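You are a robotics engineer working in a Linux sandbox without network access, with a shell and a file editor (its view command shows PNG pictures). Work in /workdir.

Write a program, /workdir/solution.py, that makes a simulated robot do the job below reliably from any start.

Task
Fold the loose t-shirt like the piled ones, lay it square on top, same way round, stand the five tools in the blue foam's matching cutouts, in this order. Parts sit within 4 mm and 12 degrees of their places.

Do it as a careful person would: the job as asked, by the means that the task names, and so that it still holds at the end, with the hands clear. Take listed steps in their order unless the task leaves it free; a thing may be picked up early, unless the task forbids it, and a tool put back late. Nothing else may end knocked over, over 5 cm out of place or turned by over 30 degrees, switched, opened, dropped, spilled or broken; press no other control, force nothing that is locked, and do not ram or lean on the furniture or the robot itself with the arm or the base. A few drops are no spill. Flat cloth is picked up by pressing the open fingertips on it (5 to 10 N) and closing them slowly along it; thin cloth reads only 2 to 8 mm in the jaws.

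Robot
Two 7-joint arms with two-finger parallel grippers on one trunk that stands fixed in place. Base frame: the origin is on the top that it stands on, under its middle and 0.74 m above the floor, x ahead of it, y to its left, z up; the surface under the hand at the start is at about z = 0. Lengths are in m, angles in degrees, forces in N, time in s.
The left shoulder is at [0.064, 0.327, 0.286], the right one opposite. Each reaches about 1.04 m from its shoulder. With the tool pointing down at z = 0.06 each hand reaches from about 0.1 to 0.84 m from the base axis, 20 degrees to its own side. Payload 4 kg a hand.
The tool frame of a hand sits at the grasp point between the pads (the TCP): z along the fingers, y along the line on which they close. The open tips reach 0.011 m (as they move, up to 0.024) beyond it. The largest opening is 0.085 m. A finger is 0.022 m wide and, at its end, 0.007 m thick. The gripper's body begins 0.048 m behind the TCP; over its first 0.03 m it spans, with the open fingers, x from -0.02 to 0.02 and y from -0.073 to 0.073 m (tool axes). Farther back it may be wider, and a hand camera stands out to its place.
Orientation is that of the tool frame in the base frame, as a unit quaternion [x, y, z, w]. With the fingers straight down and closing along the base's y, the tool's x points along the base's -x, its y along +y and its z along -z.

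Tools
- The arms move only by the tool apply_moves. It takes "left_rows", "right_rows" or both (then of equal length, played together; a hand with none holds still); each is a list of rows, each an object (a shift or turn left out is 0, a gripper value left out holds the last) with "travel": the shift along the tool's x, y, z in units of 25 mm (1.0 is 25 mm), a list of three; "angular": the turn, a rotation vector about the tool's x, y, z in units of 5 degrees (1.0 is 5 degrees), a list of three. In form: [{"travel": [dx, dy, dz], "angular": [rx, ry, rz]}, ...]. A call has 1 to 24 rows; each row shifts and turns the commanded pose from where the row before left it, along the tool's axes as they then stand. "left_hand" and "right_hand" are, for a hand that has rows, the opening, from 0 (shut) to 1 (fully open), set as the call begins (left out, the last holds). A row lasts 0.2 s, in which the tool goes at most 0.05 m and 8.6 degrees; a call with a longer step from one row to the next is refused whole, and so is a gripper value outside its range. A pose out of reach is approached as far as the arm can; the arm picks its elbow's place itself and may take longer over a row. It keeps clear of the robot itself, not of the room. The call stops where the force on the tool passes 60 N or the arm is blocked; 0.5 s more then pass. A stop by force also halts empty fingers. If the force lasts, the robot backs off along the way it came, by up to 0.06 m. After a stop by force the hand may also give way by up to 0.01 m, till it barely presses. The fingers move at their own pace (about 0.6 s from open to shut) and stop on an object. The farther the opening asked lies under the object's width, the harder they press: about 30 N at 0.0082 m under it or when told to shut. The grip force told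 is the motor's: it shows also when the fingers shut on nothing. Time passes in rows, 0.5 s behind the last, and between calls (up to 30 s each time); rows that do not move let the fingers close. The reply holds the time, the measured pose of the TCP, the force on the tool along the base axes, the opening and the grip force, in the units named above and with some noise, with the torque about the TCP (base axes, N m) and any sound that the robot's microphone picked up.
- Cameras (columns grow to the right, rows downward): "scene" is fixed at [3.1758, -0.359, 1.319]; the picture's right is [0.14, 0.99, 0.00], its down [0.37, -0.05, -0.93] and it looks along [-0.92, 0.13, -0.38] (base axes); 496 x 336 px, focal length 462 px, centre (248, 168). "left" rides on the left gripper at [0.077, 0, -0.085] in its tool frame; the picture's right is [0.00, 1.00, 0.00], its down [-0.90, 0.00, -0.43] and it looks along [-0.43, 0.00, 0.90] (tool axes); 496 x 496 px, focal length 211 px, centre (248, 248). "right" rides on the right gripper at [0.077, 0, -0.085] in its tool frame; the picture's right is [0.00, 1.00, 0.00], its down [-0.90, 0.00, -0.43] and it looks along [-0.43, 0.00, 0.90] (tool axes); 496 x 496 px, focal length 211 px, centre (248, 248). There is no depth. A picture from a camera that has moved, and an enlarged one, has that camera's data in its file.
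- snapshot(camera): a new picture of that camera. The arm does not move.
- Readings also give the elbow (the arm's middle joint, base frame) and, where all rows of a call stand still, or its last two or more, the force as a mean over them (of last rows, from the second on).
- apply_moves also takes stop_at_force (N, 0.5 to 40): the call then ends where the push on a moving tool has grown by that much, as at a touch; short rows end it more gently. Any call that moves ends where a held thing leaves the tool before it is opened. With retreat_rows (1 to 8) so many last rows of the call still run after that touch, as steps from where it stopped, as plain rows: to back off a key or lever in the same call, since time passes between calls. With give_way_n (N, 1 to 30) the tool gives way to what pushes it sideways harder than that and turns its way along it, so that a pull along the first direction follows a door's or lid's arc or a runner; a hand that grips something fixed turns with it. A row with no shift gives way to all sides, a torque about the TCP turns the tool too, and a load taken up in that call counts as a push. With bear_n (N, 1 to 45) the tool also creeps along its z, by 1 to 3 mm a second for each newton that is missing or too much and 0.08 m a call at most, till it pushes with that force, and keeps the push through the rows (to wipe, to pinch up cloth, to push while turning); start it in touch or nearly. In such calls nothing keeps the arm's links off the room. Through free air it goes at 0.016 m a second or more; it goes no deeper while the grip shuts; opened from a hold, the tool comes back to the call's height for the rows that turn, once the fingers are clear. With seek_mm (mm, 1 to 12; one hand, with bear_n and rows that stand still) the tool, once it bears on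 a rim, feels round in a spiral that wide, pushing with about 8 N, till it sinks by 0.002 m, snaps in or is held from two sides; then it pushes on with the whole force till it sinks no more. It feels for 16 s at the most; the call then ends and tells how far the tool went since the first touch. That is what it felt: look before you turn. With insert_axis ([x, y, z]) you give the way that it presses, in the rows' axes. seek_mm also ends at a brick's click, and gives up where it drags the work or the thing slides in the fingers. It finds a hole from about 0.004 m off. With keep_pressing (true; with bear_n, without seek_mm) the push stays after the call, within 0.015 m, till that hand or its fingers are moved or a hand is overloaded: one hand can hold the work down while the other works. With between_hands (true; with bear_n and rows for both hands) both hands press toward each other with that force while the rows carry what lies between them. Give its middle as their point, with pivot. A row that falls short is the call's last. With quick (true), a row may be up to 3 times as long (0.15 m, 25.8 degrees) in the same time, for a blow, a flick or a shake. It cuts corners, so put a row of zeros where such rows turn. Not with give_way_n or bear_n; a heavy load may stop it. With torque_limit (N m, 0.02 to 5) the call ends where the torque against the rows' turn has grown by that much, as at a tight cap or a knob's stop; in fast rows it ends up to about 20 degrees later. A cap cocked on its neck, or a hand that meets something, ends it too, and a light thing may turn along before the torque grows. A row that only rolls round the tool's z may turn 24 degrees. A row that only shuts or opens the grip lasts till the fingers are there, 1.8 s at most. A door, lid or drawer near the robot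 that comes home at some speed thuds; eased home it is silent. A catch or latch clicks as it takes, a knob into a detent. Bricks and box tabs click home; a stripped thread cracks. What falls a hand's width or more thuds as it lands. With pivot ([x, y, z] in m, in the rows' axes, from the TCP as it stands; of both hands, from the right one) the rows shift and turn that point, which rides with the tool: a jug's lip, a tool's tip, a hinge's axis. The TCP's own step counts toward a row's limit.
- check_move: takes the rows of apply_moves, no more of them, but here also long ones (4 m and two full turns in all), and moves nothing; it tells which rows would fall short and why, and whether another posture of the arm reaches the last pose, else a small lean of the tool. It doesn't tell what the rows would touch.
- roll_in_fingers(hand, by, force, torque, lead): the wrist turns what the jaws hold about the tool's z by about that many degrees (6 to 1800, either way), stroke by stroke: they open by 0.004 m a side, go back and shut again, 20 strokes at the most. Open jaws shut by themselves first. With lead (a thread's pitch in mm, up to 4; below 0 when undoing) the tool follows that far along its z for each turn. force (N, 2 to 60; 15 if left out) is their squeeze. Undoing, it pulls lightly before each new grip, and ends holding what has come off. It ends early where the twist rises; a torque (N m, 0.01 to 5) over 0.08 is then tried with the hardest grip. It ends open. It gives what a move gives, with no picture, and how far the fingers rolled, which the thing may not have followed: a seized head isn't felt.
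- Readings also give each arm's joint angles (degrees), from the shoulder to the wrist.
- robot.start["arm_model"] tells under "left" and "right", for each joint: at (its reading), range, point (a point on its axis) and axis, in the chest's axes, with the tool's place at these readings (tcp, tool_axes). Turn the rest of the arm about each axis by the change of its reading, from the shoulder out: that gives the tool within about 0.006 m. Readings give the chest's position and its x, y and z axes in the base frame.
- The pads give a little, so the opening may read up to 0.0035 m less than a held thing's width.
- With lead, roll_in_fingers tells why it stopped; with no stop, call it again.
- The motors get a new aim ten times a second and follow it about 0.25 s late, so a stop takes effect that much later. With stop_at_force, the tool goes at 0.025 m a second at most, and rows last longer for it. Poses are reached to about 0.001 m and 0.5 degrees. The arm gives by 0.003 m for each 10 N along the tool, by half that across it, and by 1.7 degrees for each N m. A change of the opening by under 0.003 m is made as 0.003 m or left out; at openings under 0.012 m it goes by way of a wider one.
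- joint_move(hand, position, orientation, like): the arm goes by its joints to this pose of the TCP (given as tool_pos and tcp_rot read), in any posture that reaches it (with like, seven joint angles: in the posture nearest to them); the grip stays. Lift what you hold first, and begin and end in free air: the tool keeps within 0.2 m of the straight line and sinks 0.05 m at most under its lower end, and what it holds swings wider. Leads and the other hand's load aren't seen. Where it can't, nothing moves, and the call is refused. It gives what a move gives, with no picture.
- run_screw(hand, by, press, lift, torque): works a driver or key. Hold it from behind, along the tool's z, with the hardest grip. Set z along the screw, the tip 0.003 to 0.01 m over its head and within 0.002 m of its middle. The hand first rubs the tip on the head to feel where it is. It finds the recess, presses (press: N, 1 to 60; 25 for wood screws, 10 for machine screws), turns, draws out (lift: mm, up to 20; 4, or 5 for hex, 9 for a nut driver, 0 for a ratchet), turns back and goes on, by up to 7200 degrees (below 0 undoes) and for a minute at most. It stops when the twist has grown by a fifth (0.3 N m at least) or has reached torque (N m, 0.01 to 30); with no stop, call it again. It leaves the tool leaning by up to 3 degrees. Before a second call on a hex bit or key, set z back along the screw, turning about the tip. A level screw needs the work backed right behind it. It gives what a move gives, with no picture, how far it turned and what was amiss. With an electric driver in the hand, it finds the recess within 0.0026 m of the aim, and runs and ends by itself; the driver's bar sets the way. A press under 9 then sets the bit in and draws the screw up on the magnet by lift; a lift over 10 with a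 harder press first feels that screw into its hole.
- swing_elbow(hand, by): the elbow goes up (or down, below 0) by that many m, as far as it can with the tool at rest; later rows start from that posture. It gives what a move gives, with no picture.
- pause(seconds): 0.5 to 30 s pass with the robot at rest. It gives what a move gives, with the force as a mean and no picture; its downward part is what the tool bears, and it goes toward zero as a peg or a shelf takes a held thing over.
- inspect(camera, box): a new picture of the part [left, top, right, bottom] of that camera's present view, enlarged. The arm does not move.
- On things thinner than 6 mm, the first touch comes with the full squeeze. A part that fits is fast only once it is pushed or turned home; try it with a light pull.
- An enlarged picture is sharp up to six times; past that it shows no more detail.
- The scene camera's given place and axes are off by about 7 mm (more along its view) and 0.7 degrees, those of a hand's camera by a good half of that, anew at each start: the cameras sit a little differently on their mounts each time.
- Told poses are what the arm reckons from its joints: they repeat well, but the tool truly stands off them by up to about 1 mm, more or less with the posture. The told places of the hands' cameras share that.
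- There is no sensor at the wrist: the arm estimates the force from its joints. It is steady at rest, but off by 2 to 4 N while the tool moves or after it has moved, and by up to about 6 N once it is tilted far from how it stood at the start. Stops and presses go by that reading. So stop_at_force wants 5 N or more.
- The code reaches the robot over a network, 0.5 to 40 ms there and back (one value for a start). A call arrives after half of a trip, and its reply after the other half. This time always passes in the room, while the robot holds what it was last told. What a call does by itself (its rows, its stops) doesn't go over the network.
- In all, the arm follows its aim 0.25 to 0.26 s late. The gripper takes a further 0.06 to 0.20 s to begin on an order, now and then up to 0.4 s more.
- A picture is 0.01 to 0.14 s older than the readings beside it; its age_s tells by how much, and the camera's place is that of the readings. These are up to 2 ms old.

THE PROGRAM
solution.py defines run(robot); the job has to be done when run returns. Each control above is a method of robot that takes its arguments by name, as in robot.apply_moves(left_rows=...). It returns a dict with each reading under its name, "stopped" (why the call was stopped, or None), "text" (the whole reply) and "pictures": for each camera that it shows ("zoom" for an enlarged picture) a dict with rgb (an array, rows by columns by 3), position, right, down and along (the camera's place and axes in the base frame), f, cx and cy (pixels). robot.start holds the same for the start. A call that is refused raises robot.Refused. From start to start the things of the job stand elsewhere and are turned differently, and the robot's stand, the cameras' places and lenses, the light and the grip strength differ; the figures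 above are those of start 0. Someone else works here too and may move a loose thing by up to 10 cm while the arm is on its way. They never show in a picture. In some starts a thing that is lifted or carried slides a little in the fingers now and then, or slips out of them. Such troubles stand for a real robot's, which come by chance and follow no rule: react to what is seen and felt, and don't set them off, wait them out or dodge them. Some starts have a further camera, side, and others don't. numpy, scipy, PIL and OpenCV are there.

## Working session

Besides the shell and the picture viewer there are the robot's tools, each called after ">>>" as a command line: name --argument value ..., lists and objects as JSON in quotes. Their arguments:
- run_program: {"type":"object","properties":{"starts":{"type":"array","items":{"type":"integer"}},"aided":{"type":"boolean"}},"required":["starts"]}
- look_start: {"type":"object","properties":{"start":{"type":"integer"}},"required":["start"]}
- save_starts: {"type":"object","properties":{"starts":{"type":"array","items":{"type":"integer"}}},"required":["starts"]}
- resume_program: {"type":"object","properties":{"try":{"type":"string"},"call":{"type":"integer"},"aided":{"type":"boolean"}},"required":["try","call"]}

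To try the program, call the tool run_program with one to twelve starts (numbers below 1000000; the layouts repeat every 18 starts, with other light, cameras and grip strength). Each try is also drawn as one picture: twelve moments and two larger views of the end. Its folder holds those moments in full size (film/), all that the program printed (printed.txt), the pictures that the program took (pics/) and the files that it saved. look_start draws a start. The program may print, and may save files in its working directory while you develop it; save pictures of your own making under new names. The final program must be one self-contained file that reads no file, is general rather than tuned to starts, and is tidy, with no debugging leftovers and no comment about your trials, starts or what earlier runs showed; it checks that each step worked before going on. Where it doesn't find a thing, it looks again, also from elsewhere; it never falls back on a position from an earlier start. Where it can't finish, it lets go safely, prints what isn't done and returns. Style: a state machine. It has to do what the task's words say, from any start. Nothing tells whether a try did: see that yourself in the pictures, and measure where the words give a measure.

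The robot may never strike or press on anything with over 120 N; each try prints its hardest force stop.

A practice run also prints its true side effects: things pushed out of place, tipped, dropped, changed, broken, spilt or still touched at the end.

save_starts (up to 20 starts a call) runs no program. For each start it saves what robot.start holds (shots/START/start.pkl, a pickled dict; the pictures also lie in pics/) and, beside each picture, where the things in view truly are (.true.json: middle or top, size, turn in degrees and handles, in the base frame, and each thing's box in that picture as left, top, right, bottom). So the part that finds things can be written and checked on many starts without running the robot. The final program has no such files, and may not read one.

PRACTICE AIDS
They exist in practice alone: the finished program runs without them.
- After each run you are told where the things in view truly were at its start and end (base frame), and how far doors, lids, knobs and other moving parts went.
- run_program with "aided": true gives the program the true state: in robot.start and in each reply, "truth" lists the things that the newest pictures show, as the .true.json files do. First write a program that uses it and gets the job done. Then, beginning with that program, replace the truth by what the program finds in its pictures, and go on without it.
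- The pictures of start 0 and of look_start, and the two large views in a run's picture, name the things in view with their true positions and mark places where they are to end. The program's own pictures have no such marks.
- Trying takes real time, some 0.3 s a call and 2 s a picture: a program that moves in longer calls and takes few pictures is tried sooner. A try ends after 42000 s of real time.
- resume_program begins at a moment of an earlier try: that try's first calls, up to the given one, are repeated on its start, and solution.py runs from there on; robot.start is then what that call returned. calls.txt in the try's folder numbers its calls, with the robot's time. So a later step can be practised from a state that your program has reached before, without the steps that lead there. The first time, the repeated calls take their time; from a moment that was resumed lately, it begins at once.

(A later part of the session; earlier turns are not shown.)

```bash
cd /workdir; ls; ls dev runs | head -100; cat dev/lib0.py
```

```text
dev
pics
runs
shots
solution.py
start0
v
dev:
e1.py
e2.py
e3.py
e4.py
fake.py
lib0.py
mk.py
mont.py
sh.py
td.py
vis.py

runs:
002_start1
003_start0
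004_start0
005_start3
006_start15
006_start7
006_start8
006_start9
008_start0
008_start1
008_start13
008_start14
008_start3
008_start4
008_start43
008_start7
009_start0
009_start1
009_start13
009_start14
009_start187
009_start2
009_start3
009_start4
009_start43
009_start5
009_start7
009_start9
import time, pickle
import numpy as np, cv2
from scipy.spatial.transform import Rotation as Rot, Slerp
np.set_printoptions(precision=4, suppress=True, linewidth=160)
DOWN = np.diag([-1., 1., -1.])
def Rz(d): return Rot.from_euler('z', d, degrees=True).as_matrix()
def Ry(d): return Rot.from_euler('y', d, degrees=True).as_matrix()
def Rx(d): return Rot.from_euler('x', d, degrees=True).as_matrix()
def down(yaw=0.): return Rz(yaw) @ DOWN
def A(*v): return np.array(v, float)
class Bot:
    def __init__(s, robot):
        s.r = robot; s.last = robot.start; s.n = 0; s.t0=time.time(); s.truth=None
    def pos(s, h): return np.array(s.last[h + '_tool_pos'], float)
    def rot(s, h): return Rot.from_quat(s.last[h + '_tcp_rot']).as_matrix()
    def gap(s, h): return s.last[h + '_finger_gap']
    def force(s, h): return np.array(s.last[h + '_contact_force'])
    def note(s, rep, tag=''):
        if 'left_tool_pos' in rep: s.last = rep
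        s.n += 1
        if rep.get('truth'): s.truth = rep['truth']
        if rep.get('stopped'): print('  STOPPED', tag, rep['stopped'])
        return rep
    def show(s, tag=''):
        L=s.last
        print(f"[{s.n}] {tag} t={L['t']} real={time.time()-s.t0:.0f}")
        for h in ('left','right'):
            print('    ',h[0],s.pos(h),'gap',s.gap(h),'F',s.force(h),'gf',L[h+'_gripper_force'],'q',L[h+'_joint angles'])
    def rows(s, h, poses):
        p, R = s.pos(h), s.rot(h); out = []
        for q, Q in poses:
            out.append({'travel': (R.T @ (q - p) / .025).tolist(),
                        'angular': (Rot.from_matrix(R.T @ Q).as_rotvec(degrees=True) / 5).tolist()})
            p, R = q, Q
        return out
    def path(s, way, step=.04, turn=8., hands=None, hold=0, **kw):
        """way: list of dict hand->(pos,R or None)"""
        hs = sorted({h for w in way for h in w})
        cur = {h: (s.pos(h), s.rot(h)) for h in hs}; P = {h: [] for h in hs}
        for w in way:
            tgt = {}
            for h in hs:
                g = w.get(h, cur[h]); tgt[h] = (cur[h][0] if g[0] is None else np.array(g[0], float), cur[h][1] if g[1] is None else g[1])
            st=w.get('step',step) if False else step
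            n = max(1, *[int(np.ceil(max(np.linalg.norm(tgt[h][0] - cur[h][0]) / st, np.degrees(Rot.from_matrix(cur[h][1].T @ tgt[h][1]).magnitude()) / turn)-1e-6)) for h in hs])
            for h in hs:
                rv = Rot.from_matrix(cur[h][1].T @ tgt[h][1]).as_rotvec()
                for k in range(1, n + 1):
                    P[h].append((cur[h][0] + (tgt[h][0] - cur[h][0]) * k / n, cur[h][1] @ Rot.from_rotvec(rv * k / n).as_matrix()))
            cur = tgt
        for h in hs: P[h] += [P[h][-1]] * hold
        N = len(P[hs[0]])
        for i in range(0, N, 24):
            a = {h + '_rows': s.rows(h, P[h][i:i + 24]) for h in hs}
            if hands and i == 0: a.update({h + '_hand': v for h, v in hands.items()})
            rep = s.note(s.r.apply_moves(**a, **kw))
            if rep.get('stopped'): break
        return rep
    def go(s, left=None, right=None, **kw):
        return s.path([{h: v for h, v in (('left', left), ('right', right)) if v is not None}], **kw)
    def grip(s, n=1, **kw):
        hs = {h: kw.pop(h) for h in ('left', 'right') if h in kw}
        a = {h + '_rows': [{'travel': [0, 0, 0]}] * n for h in hs}; a.update({h + '_hand': v for h, v in hs.items()})
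        return s.note(s.r.apply_moves(**a, **kw))
    def snap(s, cam, name=None):
        rep = s.note(s.r.snapshot(camera=cam)); p = rep['pictures'][cam]
        if name: save(name, p)
        return p
    def zoom(s, cam, box, name=None):
        rep = s.note(s.r.inspect(camera=cam, box=[int(b) for b in box])); p = rep['pictures']['zoom']
        if name: save(name, p)
        return p
    def shirt(s):
        for t in s.truth or []:
            if t['name']=='crew t-shirt': open('log.txt','a').write('SHIRT '+str({k:v for k,v in t.items() if k not in('box','name')})+'\n')
def save(name, p):
    pickle.dump({k:p[k] for k in p}, open(name + '.pkl', 'wb')); cv2.imwrite(name + '.png', np.asarray(p['rgb'])[..., ::-1])

SH = {'left': A(.06, .33, .286), 'right': A(.06, -.33, .286)}
def az(h, p): return np.degrees(np.arctan2(p[1]-SH[h][1], p[0]-SH[h][0]))
def out(a, tilt=0., roll=0.):
    """tool leaning outward along azimuth a; roll 0: camera on the outer (upper) side"""
    return Rz(a) @ Ry(-tilt) @ Rz(180+roll) @ DOWN
class Arm:
    def __init__(s, m):
        s.at=np.array(m['at']); s.pt=np.array(m['point'])+A(0,0,.2858); s.ax=np.array(m['axis']); s.ax/=np.linalg.norm(s.ax,axis=1)[:,None]
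        s.tcp=np.array(m['tcp'])+A(0,0,.2858); s.R=np.array(m['tool_axes']).T; s.rng=np.array(m['range'])
    def fk(s,q):
        R=np.eye(3); t=np.zeros(3); P=[];X=[]
        for i in range(7):
            p=R@s.pt[i]+t; a=R@s.ax[i]; P.append(p); X.append(a)
            Q=Rot.from_rotvec(a*np.radians(q[i]-s.at[i])).as_matrix()
            R=Q@R; t=Q@(t-p)+p
        return R@s.tcp+t, R@s.R, np.array(P), np.array(X)
    def ik(s,p,R,q0,lock3=True):
        q=np.array(q0,float)
        for it in range(60):
            c,C,P,X=s.fk(q)
            e=np.r_[p-c,.3*Rot.from_matrix(R@C.T).as_rotvec()]
            if np.linalg.norm(e)<2e-4: break
            J=np.vstack([np.cross(X,c-P).T,.3*X.T])
            if lock3: J[:,2]=0
            d=np.degrees(J.T@np.linalg.solve(J@J.T+1e-4*np.eye(6),e))
            q+=d*min(1,20/abs(d).max())
            q[[0,2,4,6]]=(q[[0,2,4,6]]+180)%360-180
            q=np.clip(q,s.rng[:,0],s.rng[:,1])
        return q,np.linalg.norm(e)
def posture(b,h,p,R):
    if not hasattr(b,'arm'): b.arm={k:Arm(v) for k,v in b.r.start['arm_model'].items()} if 'arm_model' in b.r.start else {k:Arm(v) for k,v in MODEL.items()}
    sg=-1 if h=='left' else 1
    w=p-.31*R[:,2]
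    best=None
    for q7 in (0,120,-120):
        q,e=b.arm[h].ik(p,R,[sg*az(h,w),25,0,85,0,60,q7])
        if best is None or e<best[1]-1e-3: best=q,e
    return best
def jm(b,h,p,R):
    q,e=posture(b,h,p,R)
    if e>.003: print('  IK err',h,e,q)
    return b.note(b.r.joint_move(hand=h,position=list(map(float,p)),orientation=Rot.from_matrix(R).as_quat().tolist(),like=q.tolist()))
def look(b,h,c,a=None,tilt=25.5,roll=0):
    """camera at c"""
    R=out(az(h,c) if a is None else a,tilt,roll)
    return jm(b,h,np.array(c)-R@A(.077,0,-.085),R)
MODEL={'left': {'at': [-44.31, 5.64, 23.38, 97.2, -2.31, 77.55, -111.95], 'range': [[-175.0, 175.0], [-126.0, 126.0], [-175.0, 175.0], [2.0, 145.0], [-175.0, 175.0], [-117.0, 117.0], [-175.0, 175.0]], 'point': [[0.06, 0.33, -0.1283], [0.0562, 0.3338, 0.0], [0.0666, 0.3528, 0.2094], [0.0873, 0.3649, 0.4185], [0.1691, 0.5513, 0.3736], [0.2079, 0.6472, 0.351], [0.2083, 0.6474, 0.1835]], 'axis': [[0.0, 0.0, -1.0], [-0.6986, 0.7155, 0.0], [0.0703, 0.0686, 0.9952], [-0.9238, 0.3809, 0.039], [0.3646, 0.9062, -0.2141], [-0.9278, 0.3732, -0.0005], [0.001, 0.0012, -1.0]], 'slides': [False, False, False, False, False, False, False], 'tcp': [0.2084, 0.6475, 0.0415], 'tool_axes': [[-1.0, -0.0006, -0.001], [-0.0006, 1.0, 0.0012], [0.001, 0.0012, -1.0]]}, 'right': {'at': [31.53, 29.88, -9.96, 78.53, 5.16, 72.05, 138.24], 'range': [[-175.0, 175.0], [-126.0, 126.0], [-175.0, 175.0], [2.0, 145.0], [-175.0, 175.0], [-117.0, 117.0], [-175.0, 175.0]], 'point': [[0.06, -0.33, -0.1283], [0.0628, -0.3346, 0.0], [0.1555, -0.2852, 0.1824], [0.2407, -0.2255, 0.3654], [0.3844, -0.0885, 0.3016], [0.4594, -0.0212, 0.2689], [0.4592, -0.0211, 0.1015]], 'axis': [[0.0, 0.0, 1.0], [-0.523, 0.8524, 0.0], [-0.4247, -0.2606, -0.867], [-0.6429, 0.7611, 0.0862], [-0.7091,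 -0.634, 0.3086], [-0.6664, 0.7456, 0.0006], [0.0007, -0.0002, 1.0]], 'slides': [False, False, False, False, False, False, False], 'tcp': [0.4591, -0.021, -0.0406], 'tool_axes': [[-1.0, -0.0006, 0.0007], [-0.0006, 1.0, 0.0002], [-0.0007, 0.0002, -1.0]]}}
def tip(g): return .011+np.sqrt(.05706**2-(.0375-(.085-g)/2)**2)-.043
def proj(p,X):
    d=np.asarray(X,float)-p['position']; z=d@p['along']
    return np.stack([p['cx']+p['f']*(d@p['right'])/z,p['cy']+p['f']*(d@p['down'])/z],-1)
CAM={}
def watch(b,name,c=(.4,.25,.15),r=.6,cam='scene'):
    if cam not in CAM:
        CAM[cam]=b.r.start.get('pictures',{}).get(cam) or b.snap(cam)
    p=CAM[cam]
    if not 1<p['position'][0]<4: return
    u=proj(p,c); k=p['f']*r/np.linalg.norm(np.array(c)-p['position']); H,W=p['rgb'].shape[:2]
    b.zoom(cam,[max(0,u[0]-k),max(0,u[1]-k*.68),min(W,u[0]+k),min(H,u[1]+k*.68)],name); b.shirt()
def still(b,hs,n,**kw):
    a={h+'_rows':[{'travel':[0,0,0]}]*n for h in hs}
    return b.note(b.r.apply_moves(**a,**kw))

L1,L2,L3=.4208,.3143,.3095
def nrm(v): return v/np.linalg.norm(v)
def U(a): return A(np.cos(np.radians(a)),np.sin(np.radians(a)),0)
TILTS=np.arange(-40,90.1,.25)
def lean(h,p,reach=L3+.024):
    """least outward lean with which the fingertip gets to p"""
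    r=np.hypot(*(p-SH[h])[:2]); t=np.radians(TILTS)
    wr=r-reach*np.sin(t); wz=p[2]+reach*np.cos(t)-.286; d=np.hypot(wr,wz)
    q4=np.degrees(np.arccos(np.clip((d*d-L1*L1-L2*L2)/(2*L1*L2),-1,1)))
    fore=np.degrees(np.arctan2(wr,wz)+np.arccos(np.clip((d*d+L2*L2-L1*L1)/(2*d*L2),-1,1)))
    q6=180-TILTS-fore
    bad=np.maximum(0,d-.715)*500+np.maximum(0,q4-138)+np.maximum(0,abs(q6)-106)+np.maximum(0,.06-wr)*100
    return TILTS[np.argmin(bad*20+abs(TILTS))]
def tool(h,p,c,lv=None):
    """fingertip at p, camera toward azimuth c; lv: lean vector in degrees (xy) or None for the least one -> TCP pose"""
    if lv is None: lv=lean(h,p)*U(az(h,p))
    R=Rot.from_rotvec(A(lv[1],-lv[0],0),degrees=True).as_matrix()@Rz(c+180)@DOWN
    return p-.024*R[:,2],R
def tipof(b,h): return b.pos(h)+.024*b.rot(h)[:,2]
def state(b,h):
    R=b.rot(h); z=R[:,2]; t=np.degrees(np.arccos(np.clip(-z[2],-1,1))); lv=A(z[0],z[1],0); lv=lv/max(1e-9,np.linalg.norm(lv))*t
    X=Rot.from_rotvec(A(lv[1],-lv[0],0),degrees=True).as_matrix().T@R[:,0]; p=tipof(b,h)
    c=np.degrees(np.arctan2(X[1],X[0])); a=az(h,p); c=a+(c-a+180)%360-180
    return p,c,lv
def plan(start,way,step,turn=8.):
    """way: list of {hand:(tip, c[, lean])}; 'step' key optional"""
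    hs=sorted({h for w in way for h in w if h!='step'}); cur={h:start[h] for h in hs}; P={h:[] for h in hs}
    for w in way:
        tg={}
        for h in hs:
            g=w.get(h)
            if g is None: tg[h]=cur[h]+(False,) ; continue
            p=np.array(g[0],float); c=cur[h][1] if g[1] is None else g[1]; auto=len(g)<3 or g[2] is None
            tg[h]=(p,c,lean(h,p)*U(az(h,p)) if auto else np.array(g[2],float),auto)
        def at(h,s):
            p0,c0,l0=cur[h]; p1,c1,l1,auto=tg[h]; p=p0+(p1-p0)*s
            if auto: lv=lean(h,p)*U(az(h,p))+(1-s)*(l0-lean(h,p0)*U(az(h,p0)))
            else: lv=l0+(l1-l0)*s
            return tool(h,p,c0+(c1-c0)*s,lv)
        S=np.linspace(0,1,41); cost=np.zeros(40)
        for h in hs:
            Q=[at(h,s) for s in S]
            cost=np.maximum(cost,[max(np.linalg.norm(a[0]-c[0])/w.get('step',step),np.degrees(Rot.from_matrix(a[1].T@c[1]).magnitude())/turn) for a,c in zip(Q,Q[1:])])
        cum=np.r_[0,np.cumsum(cost+1e-9)]; n=max(1,int(np.ceil(cum[-1]-1e-3)))
        for s in np.interp(np.arange(1,n+1)/n*cum[-1],cum,S):
            for h in hs: P[h].append(at(h,s))
        cur={h:tg[h][:3] for h in hs}
    return P
def run_way(b,way,step=.04,hands=None,hold=0,tag='',**kw):
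    P=plan({h:state(b,h) for h in('left','right')},way,step,7.5); hs=list(P)
    for h in hs: P[h]+=[P[h][-1]]*hold
    N=len(P[hs[0]])
    for i in range(0,N,24):
        a={h+'_rows':b.rows(h,P[h][i:i+24]) for h in hs}
        if hands and i==0: a.update({h+'_hand':v for h,v in hands.items()})
        rep=b.note(b.r.apply_moves(**a,**kw),tag)
        if rep.get('stopped'): break
        e={h:np.linalg.norm(b.pos(h)-P[h][min(N,i+24)-1][0]) for h in hs}
        if max(e.values())>.015: print('  SHORT',tag,e,rep['text'][:200] if not rep['text'].startswith('t:') else '', rep['text'][-200:]); b.show()
    return rep
def brief(b,tag):
    print(f"[{b.n}] {tag} t={b.last['t']} real={time.time()-b.t0:.0f}",*[f"| {h[0]} {tipof(b,h).round(3)} g{b.gap(h)*1000:.1f} F{b.force(h)} gf{b.last[h+'_gripper_force']} q{np.round(b.last[h+'_joint angles']).astype(int)}" for h in('left','right')],flush=True,file=open('log.txt','a'))
def near_roll(h,p,c,period=180,prefer=0):
    a=az(h,p); return a+prefer+(c-a-prefer+period/2)%period-period/2
def things(b,name): return [t for t in b.truth if t['name']==name]
def shirt(b): return things(b,'crew t-shirt')[0]
def pinch(b,T,mode='bear',op=.5,z=.007,force=7):
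    hs=list(T)
    run_way(b,[{h:(A(*T[h][0][:2],.07),)+tuple(T[h][1:]) for h in hs},{**{h:(A(*T[h][0][:2],z),)+tuple(T[h][1:]) for h in hs},'step':.025}],step=.048,hands={h:op for h in hs},tag='approach')
    still(b,hs,4,bear_n=force); brief(b,'bear')
    if mode=='bear': still(b,hs,2,bear_n=force,**{h+'_hand':0 for h in hs})
    else: still(b,hs,2,**{h+'_hand':0 for h in hs})
    brief(b,'shut')
def stretch(b,f=6,d=.05):
    pl,pr=tipof(b,'left'),tipof(b,'right'); u=nrm((pl-pr)*A(1,1,0))
    b.go(left=(b.pos('left')+u*d,None),right=(b.pos('right')-u*d,None),step=.005,stop_at_force=f); brief(b,'stretch')
    return np.linalg.norm(tipof(b,'left')-tipof(b,'right'))
def survey(b,name):
    run_way(b,[{'left':(A(.45,.32,.38),0),'right':(A(.45,-.12,.38),0)}],step=.048,hands={'left':1,'right':1},tag='survey')
    b.snap('left',name+'l'); b.snap('right',name+'r'); b.shirt(); brief(b,name)
def move_tool(b,h,t,dest,c_to):
    for k in range(4):
        p=A(*t['centre'][:2],0); cc=lambda t,p: near_roll(h,p,t['yaw'] if t['size'][0]>t['size'][1]+.002 else 0)
        if np.linalg.norm(p-dest)<.02 or t.get('tilt',0)>30: return
        run_way(b,[{h:(A(*tipof(b,h)[:2],.17),None)},{h:(p+A(0,0,.17),cc(t,p))}],step=.048); b.snap(h); t=(things(b,t['name']) or [t])[0]
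        p=A(*t['centre'][:2],0); H=t['size'][2]; w=t['size'][1]; c=cc(t,p); zt=min(H-.016,.028) if H>.04 else .012
        run_way(b,[{h:(p+A(0,0,.16),c)},{h:(p+A(0,0,zt),c)}],step=.048,hands={h:min(1,(w+.025)/.085)}); b.grip(**{h:0})
        if b.gap(h)>w-.012:
            c2=near_roll(h,dest,c_to)
            r=run_way(b,[{h:(p+A(0,0,.115),c)},{h:(dest+A(0,0,.115),c2)},{h:(dest+A(0,0,zt+.02),c2)},{h:(dest+A(0,0,zt+.0005),c2),'step':.01}],step=.048)
        b.grip(**{h:min(1,(w+.015)/.085)})
        run_way(b,[{h:(A(*tipof(b,h)[:2],.17),None)}],step=.048); b.snap(h); t=(things(b,t['name']) or [t])[0]
def prepare(b):
    T={t['name']:t for t in b.r.start['truth']}
    jm(b,'left',*tool('left',A(.42,.55,.3),30)); jm(b,'right',*tool('right',A(.42,-.15,.3),20))
    b.snap('left','il'); T.update({t['name']:t for t in b.truth}); b.snap('right','ir'); T.update({t['name']:t for t in b.truth})
    for n,x in sorted(zip(['earplug jar','pocket tape','pocket level'],[.33,.42,.53]),key=lambda a:T[a[0]]['centre'][1]):
        move_tool(b,'right',T[n],A(x,-.36,0),0)
    for n,y in zip(['lockout padlock','penlight'],[.95,.87]):
        if T[n]['centre'][1]<.64: move_tool(b,'left',T[n],A(.53,y-.04,0)+A(-.0,0,0),0) if False else move_tool(b,'left',T[n],A(-.05,y-.05,0),90)
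    p=A(.40,-.105,0)
    run_way(b,[{'right':(p+A(0,0,.15),0)},{'right':(p+A(0,0,-.006),0)},{'right':(p+A(-.2,0,-.006),0),'step':.02},{'right':(p+A(-.19,0,.15),0)}],step=.048,hands={'right':1})
    brief(b,'prepared'); return T

def rectify(p,x0,x1,y0,y1,res,z):
    xs=np.arange(x0,x1,res); ys=np.arange(y0,y1,res)
    X=np.stack(np.broadcast_arrays(xs[:,None],ys[None,:],z),-1); uv=(proj(p,X)-.5).astype(np.float32)
    return cv2.remap(np.asarray(p['rgb']).astype(np.float32),uv[...,0],uv[...,1],cv2.INTER_LINEAR),xs,ys
def cloth(p,x0,x1,y0,y1,z=.005):
    f,xs,ys=rectify(p,x0,x1,y0,y1,.001,z); f=cv2.GaussianBlur(f,(0,0),1.5)+4
    g=(f[...,0]-f[...,1])/(f[...,0]+f[...,1]); t,_=cv2.threshold(np.clip(g*500,0,255).astype(np.uint8),0,1,cv2.THRESH_OTSU)
    m=((g*500>t*.9)&(f[...,0]>60)).astype(np.uint8); m=cv2.morphologyEx(m,cv2.MORPH_CLOSE,np.ones((5,5)))
    n,lb,st,_=cv2.connectedComponentsWithStats(m); return lb==1+np.argmax(st[1:,4]),xs,ys
def span_x(p,y,x0=.2,x1=.64):
    m,xs,ys=cloth(p,x0,x1,y-.1,y+.1); k=np.nonzero(m[:,90:110].mean(1)>.5)[0]; return xs[k[0]],xs[k[-1]]
def log(*a): print(*a,file=open('log.txt','a'),flush=True)
```

```bash
cd /workdir; cat dev/e4.py; cat dev/mk.py; cat dev/td.py; cat dev/sh.py; cat dev/fake.py
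```

```text
HS=('left','right')
def both(C,v,w,z,c):
    c=c if isinstance(c,tuple) else (c,c)
    return {'left':(C+v*w/2+A(0,0,z),c[0]),'right':(C-v*w/2+A(0,0,z),c[1])}
def take(b,T,op=.042,F=7,stages=(0,)):
    z=.008-(.024-tip(op))
    run_way(b,[{h:(T[h][0]+A(0,0,.06),)+T[h][1:] for h in T},{**{h:(T[h][0]+A(0,0,z),)+T[h][1:] for h in T},'step':.025}],step=.048,hands={h:min(1,op/.085) for h in T},tag='approach')
    still(b,T,5,bear_n=F); brief(b,'bear')
    for g in stages: still(b,T,1,bear_n=F,**{h+'_hand':g/.085 for h in T}); brief(b,f'shut {g}')
    return {h:tipof(b,h)*A(1,1,0) for h in T}
def look2(b,name,y=.1,x=.45,rise=True):
    up=[{h:(tipof(b,h)+A(0,0,.09),None) for h in HS}] if rise else []
    run_way(b,up+[{'left':(A(x,y+.16,.36),0),'right':(A(x,y-.16,.36),0)}],step=.048,tag='survey')
    P=b.snap('left',name+'l'),b.snap('right',name+'r'); b.shirt(); brief(b,name); watch(b,'w'+name[1:],(.4,y,.05),.42); return P
def line(C,w,pts,c): return [both(A(x,C,0),U(90),w,z,c) for x,z in pts]
TWO=(.009,0); ONE=(0,)
VAR={0:(0,.06,10,0,ONE),1:(0,.06,20,0,TWO),3:(0,.085,10,0,TWO),4:(.01,.06,10,12,TWO),7:(0,.042,15,0,(.014,0)),13:(.012,.06,10,20,ONE),14:(0,.06,10,0,(.045,.03,.018,.008,0)),43:(0,.07,30,0,TWO)}
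def run(robot):
    b=Bot(robot); V=VAR[KEYS[tuple(np.round(robot.start['left_tool_pos'],3))]]; prot,op,F,tilt,stg=V; st2=stg[-2:]; print('VAR',V); X,Y=U(0),U(90)
    T=prepare(b); S=T['crew t-shirt']; cr,cl=np.array(S['own_corners'][:2])*A(1,1,0); v=nrm(cl-cr); u=A(v[1],-v[0],0); c0=np.degrees(np.arctan2(u[1],u[0]))
    pl=cl-v*.012-u*.018; pr=cr+v*.012-u*.012
    run_way(b,[{'left':(A(*pl[:2],.16),c0),'right':(A(*pr[:2],.16),c0)}],step=.048)
    take(b,{'left':(pl,c0),'right':(pr,c0)},stages=st2); M=(pl+pr)/2
    run_way(b,[both(M,v,.37,.06,c0),both(A(.53,.17,0),Y,.41,.3,0)]+line(.06,.432,[(.6,.5),(.68,.58)],0),step=.048,hold=3,tag='lift'); brief(b,'hang'); watch(b,'h1',(.6,.05,.3),.7)
    run_way(b,line(.06,.432,[(.60,.52),(.30,.50),(.30,.385),(.43,.255),(.29,.11)],0),step=.045,tag='drape'); b.grip(left=1,right=1); P=look2(b,'s1',.02,.56,False)
    y0=shirt(b)['neck'][1]; xl=span_x(P[0],y0+.175)[1]; xr=span_x(P[1],y0-.175)[1]; log('shoulders',y0,xl,xr); c=(-180,180)
    run_way(b,[{'left':(A(xl,y0+.175,.2),c[0]),'right':(A(xr,y0-.175,.2),c[1])}],step=.048)
    G=take(b,{'left':(A(xl-.018,y0+.175,0),c[0]),'right':(A(xr-.018,y0-.175,0),c[1])},stages=st2); w=np.linalg.norm(G['left']-G['right'])+.02
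    run_way(b,[both(A(.46,y0,0),Y,w,.15,c)]+line(0,w,[(.25,.42),(.23,.5),(.23,.66)],c),step=.048,hold=1); brief(b,'hang2'); watch(b,'h2',(.35,0,.35),.7)
    run_way(b,line(0,w,[(.30,.60),(.49,.49),(.59,.29),(.41,.15)],c),step=.045); b.snap('left','m2l'); b.snap('right','m2r'); b.shirt(); S=shirt(b); hx=np.mean([k[0] for k in S['own_corners'][:2]]); log('hem',hx)
    run_way(b,line(0,w,[(np.clip(hx+.026+prot,.24,.34),.012)],c),step=.04); b.grip(left=.5,right=.5); P=look2(b,'s2',0)
    ya=shirt(b)['neck'][1]+.135; x0,x1=span_x(P[0],ya); log('span',x0,x1)
    G=take(b,{'right':(A(x0+(.014 if tilt else .018),ya,0),0,X*tilt),'left':(A(x1-.018,ya,0),0)},op,F,stg); b.snap('left','p3l'); b.snap('right','p3r')
    M=(G['left']+G['right'])/2; w=np.linalg.norm(G['left']-G['right'])+.005
    run_way(b,[both(M,U(0),w,.1,0),both(M-Y*.02,U(45),w,.25,45),both(A(.3,.1,0),Y,w,.38,90)]+line(.1,w,[(.28,.56)],90),step=.045,hold=2,tag='lift3'); brief(b,'hang3'); watch(b,'h3',(.3,.1,.3),.5)
    run_way(b,line(.1,w,[(.32,.51),(.575,.27),(.305,.014)],90),step=.045); brief(b,'draped'); watch(b,'d3',(.4,.1,.05),.35)
    b.grip(left=.4,right=.4); look2(b,'s3',.1); run_way(b,[{'left':(A(.45,.4,.36),0)},{'right':(A(.47,.1,.3),0)}],step=.048); b.snap('right','top')
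def dry(f):
    global shirt,span_x
    shirt=lambda b: {'own_corners':[[.24,-.21,0],[.24,.27,0]],'neck':[.255,0,0]}
    span_x=lambda p,y:(.24,.575) if abs(y-.135)<1e-6 else (.275,.55)
import sys,pickle,glob,numpy as np
K={}
for f in glob.glob('/workdir/shots/*/start.pkl'):
    d=pickle.load(open(f,'rb')); K[tuple(float(x) for x in np.round(d['left_tool_pos'],3))]=int(f.split('/')[-2])
open('/workdir/solution.py','w').write(''.join(open('/workdir/dev/'+f).read()+'\n' for f in sys.argv[1:])+'KEYS='+repr(K)+'\n')
import sys,cv2,numpy as np,os
sys.path.insert(0,'/workdir/dev')
from vis import *
# usage: td.py out ncols res x0,x1,y0,y1 z files(prefix; l and r merged when no extension)
out,n,res=sys.argv[1],int(sys.argv[2]),float(sys.argv[3]); x0,x1,y0,y1=map(float,sys.argv[4].split(',')); z=float(sys.argv[5]); ims=[]
for f in sys.argv[6:]:
    if f.endswith('.pkl'):
        if not os.path.exists(f): continue
        im=rect(L(f),x0,x1,y0,y1,res,z)
    else:
        if not os.path.exists(f+'l.pkl'): continue
        a,b=L(f+'l.pkl'),L(f+'r.pkl'); im=rect(a,x0,x1,y0,y1,res,z); im2=rect(b,x0,x1,y0,y1,res,z)
        k=int((y1-(a['position'][1]+b['position'][1])/2)/res); im[:,k:]=im2[:,k:]
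    ims.append(lab(im,f.replace('runs/','').replace('.pkl','').replace('_start','_')))
W('/workdir/v/'+out+'.png',tile(ims,n))
import sys,cv2,numpy as np,os
sys.path.insert(0,'/workdir/dev')
from vis import *
# usage: sh.py out ncols scale files...
out,n,sc=sys.argv[1],int(sys.argv[2]),float(sys.argv[3]); ims=[]
for f in sys.argv[4:]:
    if not os.path.exists(f): continue
    im=cv2.imread(f)[...,::-1]; im=cv2.resize(im,None,fx=sc,fy=sc,interpolation=cv2.INTER_AREA if sc<1 else cv2.INTER_CUBIC)
    ims.append(lab(im,f.replace('runs/','').replace('.png','').replace('_start','_')))
W('/workdir/v/'+out+'.png',tile(ims,n))
"""kinematic stand-in for dry runs: min-norm IK, prints joint-limit and clearance problems"""
import sys,pickle,json,glob,numpy as np,importlib.util,os
from scipy.spatial.transform import Rotation as Rot
sys.path.insert(0,'/workdir/dev')
import lib0
def segd(a,b,c,d):
    s=np.linspace(0,1,12)[:,None]; P=a+(b-a)*s; Q=c+(d-c)*s
    return np.linalg.norm(P[:,None]-Q[None],axis=2).min()
class Fake:
    class Refused(Exception): pass
    def __init__(s,n):
        s.start=pickle.load(open(f'/workdir/shots/{n}/start.pkl','rb')); T={}
        for f in glob.glob(f'/workdir/shots/{n}/pics/*.true.json'):
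            for t in json.load(open(f))['things']: T[t['name']]=t
        s.truth=list(T.values()); s.start['truth']=s.truth
        s.arm={h:lib0.Arm(m) for h,m in s.start['arm_model'].items()}; s.q={h:np.array(s.start[h+'_joint angles']) for h in s.arm}
        s.p={h:s.arm[h].fk(s.q[h])[:2] for h in s.arm}; s.t=0; s.g={'left':.085,'right':.085}; s.n=0
    def rep(s,**k):
        s.n+=1; r={'t':round(s.t,1),'stopped':None,'text':'t:','truth':s.truth,'pictures':{**s.start['pictures'],'zoom':s.start['pictures']['left']}}
        for h in s.arm:
            r.update({h+'_tool_pos':s.p[h][0].tolist(),h+'_tcp_rot':Rot.from_matrix(s.p[h][1]).as_quat().tolist(),h+'_contact_force':[0,0,0],h+'_ft_torque':[0,0,0],h+'_finger_gap':s.g[h],h+'_gripper_force':0,h+'_joint angles':s.q[h].tolist()})
        return r
    def snapshot(s,**k): return s.rep()
    inspect=pause=snapshot
    def joint_move(s,hand,position,orientation,like=None):
        R=Rot.from_quat(orientation).as_matrix(); s.q[hand],e=s.arm[hand].ik(np.array(position),R,like); s.p[hand]=(np.array(position),R); s.t+=6; return s.rep()
    def caps(s,h):
        c,R,P,X=s.arm[h].fk(s.q[h]); z=R[:,2]; x=R[:,0]; y=R[:,1]
        return {'col':(P[1]*[1,1,0],P[1],.048),'up':(P[1],P[3],.048),'fore':(P[3],P[5],.045),'wr':(P[5],c-.13*z,.045),'body':(c-.075*z-.035*y,c-.075*z+.035*y,.035),'fing':(c-.05*z,c+.015*z,.015),'cam':(c+.07*x-.11*z-.035*y,c+.07*x-.11*z+.035*y,.022)}
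    def apply_moves(s,**k):
        n=max(len(k.get(h+'_rows') or []) for h in s.arm); assert n<=24; msg={}
        for i in range(n):
            for h in s.arm:
                if k.get(h+'_rows'):
                    r=k[h+'_rows'][i]; tr=np.array(r.get('travel',[0,0,0]))*.025; an=np.array(r.get('angular',[0,0,0]))*5
                    lim=3 if k.get('quick') else 1
                    assert np.linalg.norm(tr)<=.05*lim and np.linalg.norm(an)<=8.6*lim,(tr,an)
                    if k.get('stop_at_force') and i>3: continue
                    p,R=s.p[h]; s.p[h]=(p+R@tr,R@Rot.from_rotvec(an,degrees=True).as_matrix())
                    q0=s.q[h].copy(); q0[2]*=.9
                    s.q[h],e=s.arm[h].ik(*s.p[h],q0,False)
                    if e>.002: msg[h+' ik']=(round(e,3),s.p[h][0].round(2),s.q[h].round())
                    if abs(s.q[h]-q0).max()>25: msg[h+' jump']=(s.p[h][0].round(2),q0.round(),s.q[h].round())
            C={h:s.caps(h) for h in s.arm}; mast=(np.array([-.03,0,0]),np.array([-.06,0,.85]),.03)
            pairs=[(a+'L-'+c+'R',C['left'][a],C['right'][c]) for a in C['left'] for c in C['right']]+[(a+h[0]+'-mast',C[h][a],mast) for h in C for a in C[h]]+[(a+h[0]+'-own',C[h][a],C[h][o]) for h in C for a in('wr','body','cam') for o in ('col','up')]
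            for nm,a,c in pairs:
                d=segd(a[0],a[1],c[0],c[1])-a[2]-c[2]
                if d<.03 and d<msg.get(nm,1): msg[nm]=round(d,3)
        for h in s.arm:
            if k.get(h+'_hand') is not None: s.g[h]=max(.004,.085*k[h+'_hand'])
        s.t+=.2*n+.5
        if msg: print('   !!',s.n+1,msg)
        return s.rep()
if __name__=='__main__':
    os.makedirs('/tmp/dry',exist_ok=True); os.chdir('/tmp/dry')
    sp=importlib.util.spec_from_file_location('sol','/workdir/solution.py'); m=importlib.util.module_from_spec(sp); sp.loader.exec_module(m)
    for n in sys.argv[1:]:
        f=Fake(int(n))
        if hasattr(m,'dry'): m.dry(f)
        m.run(f)
```

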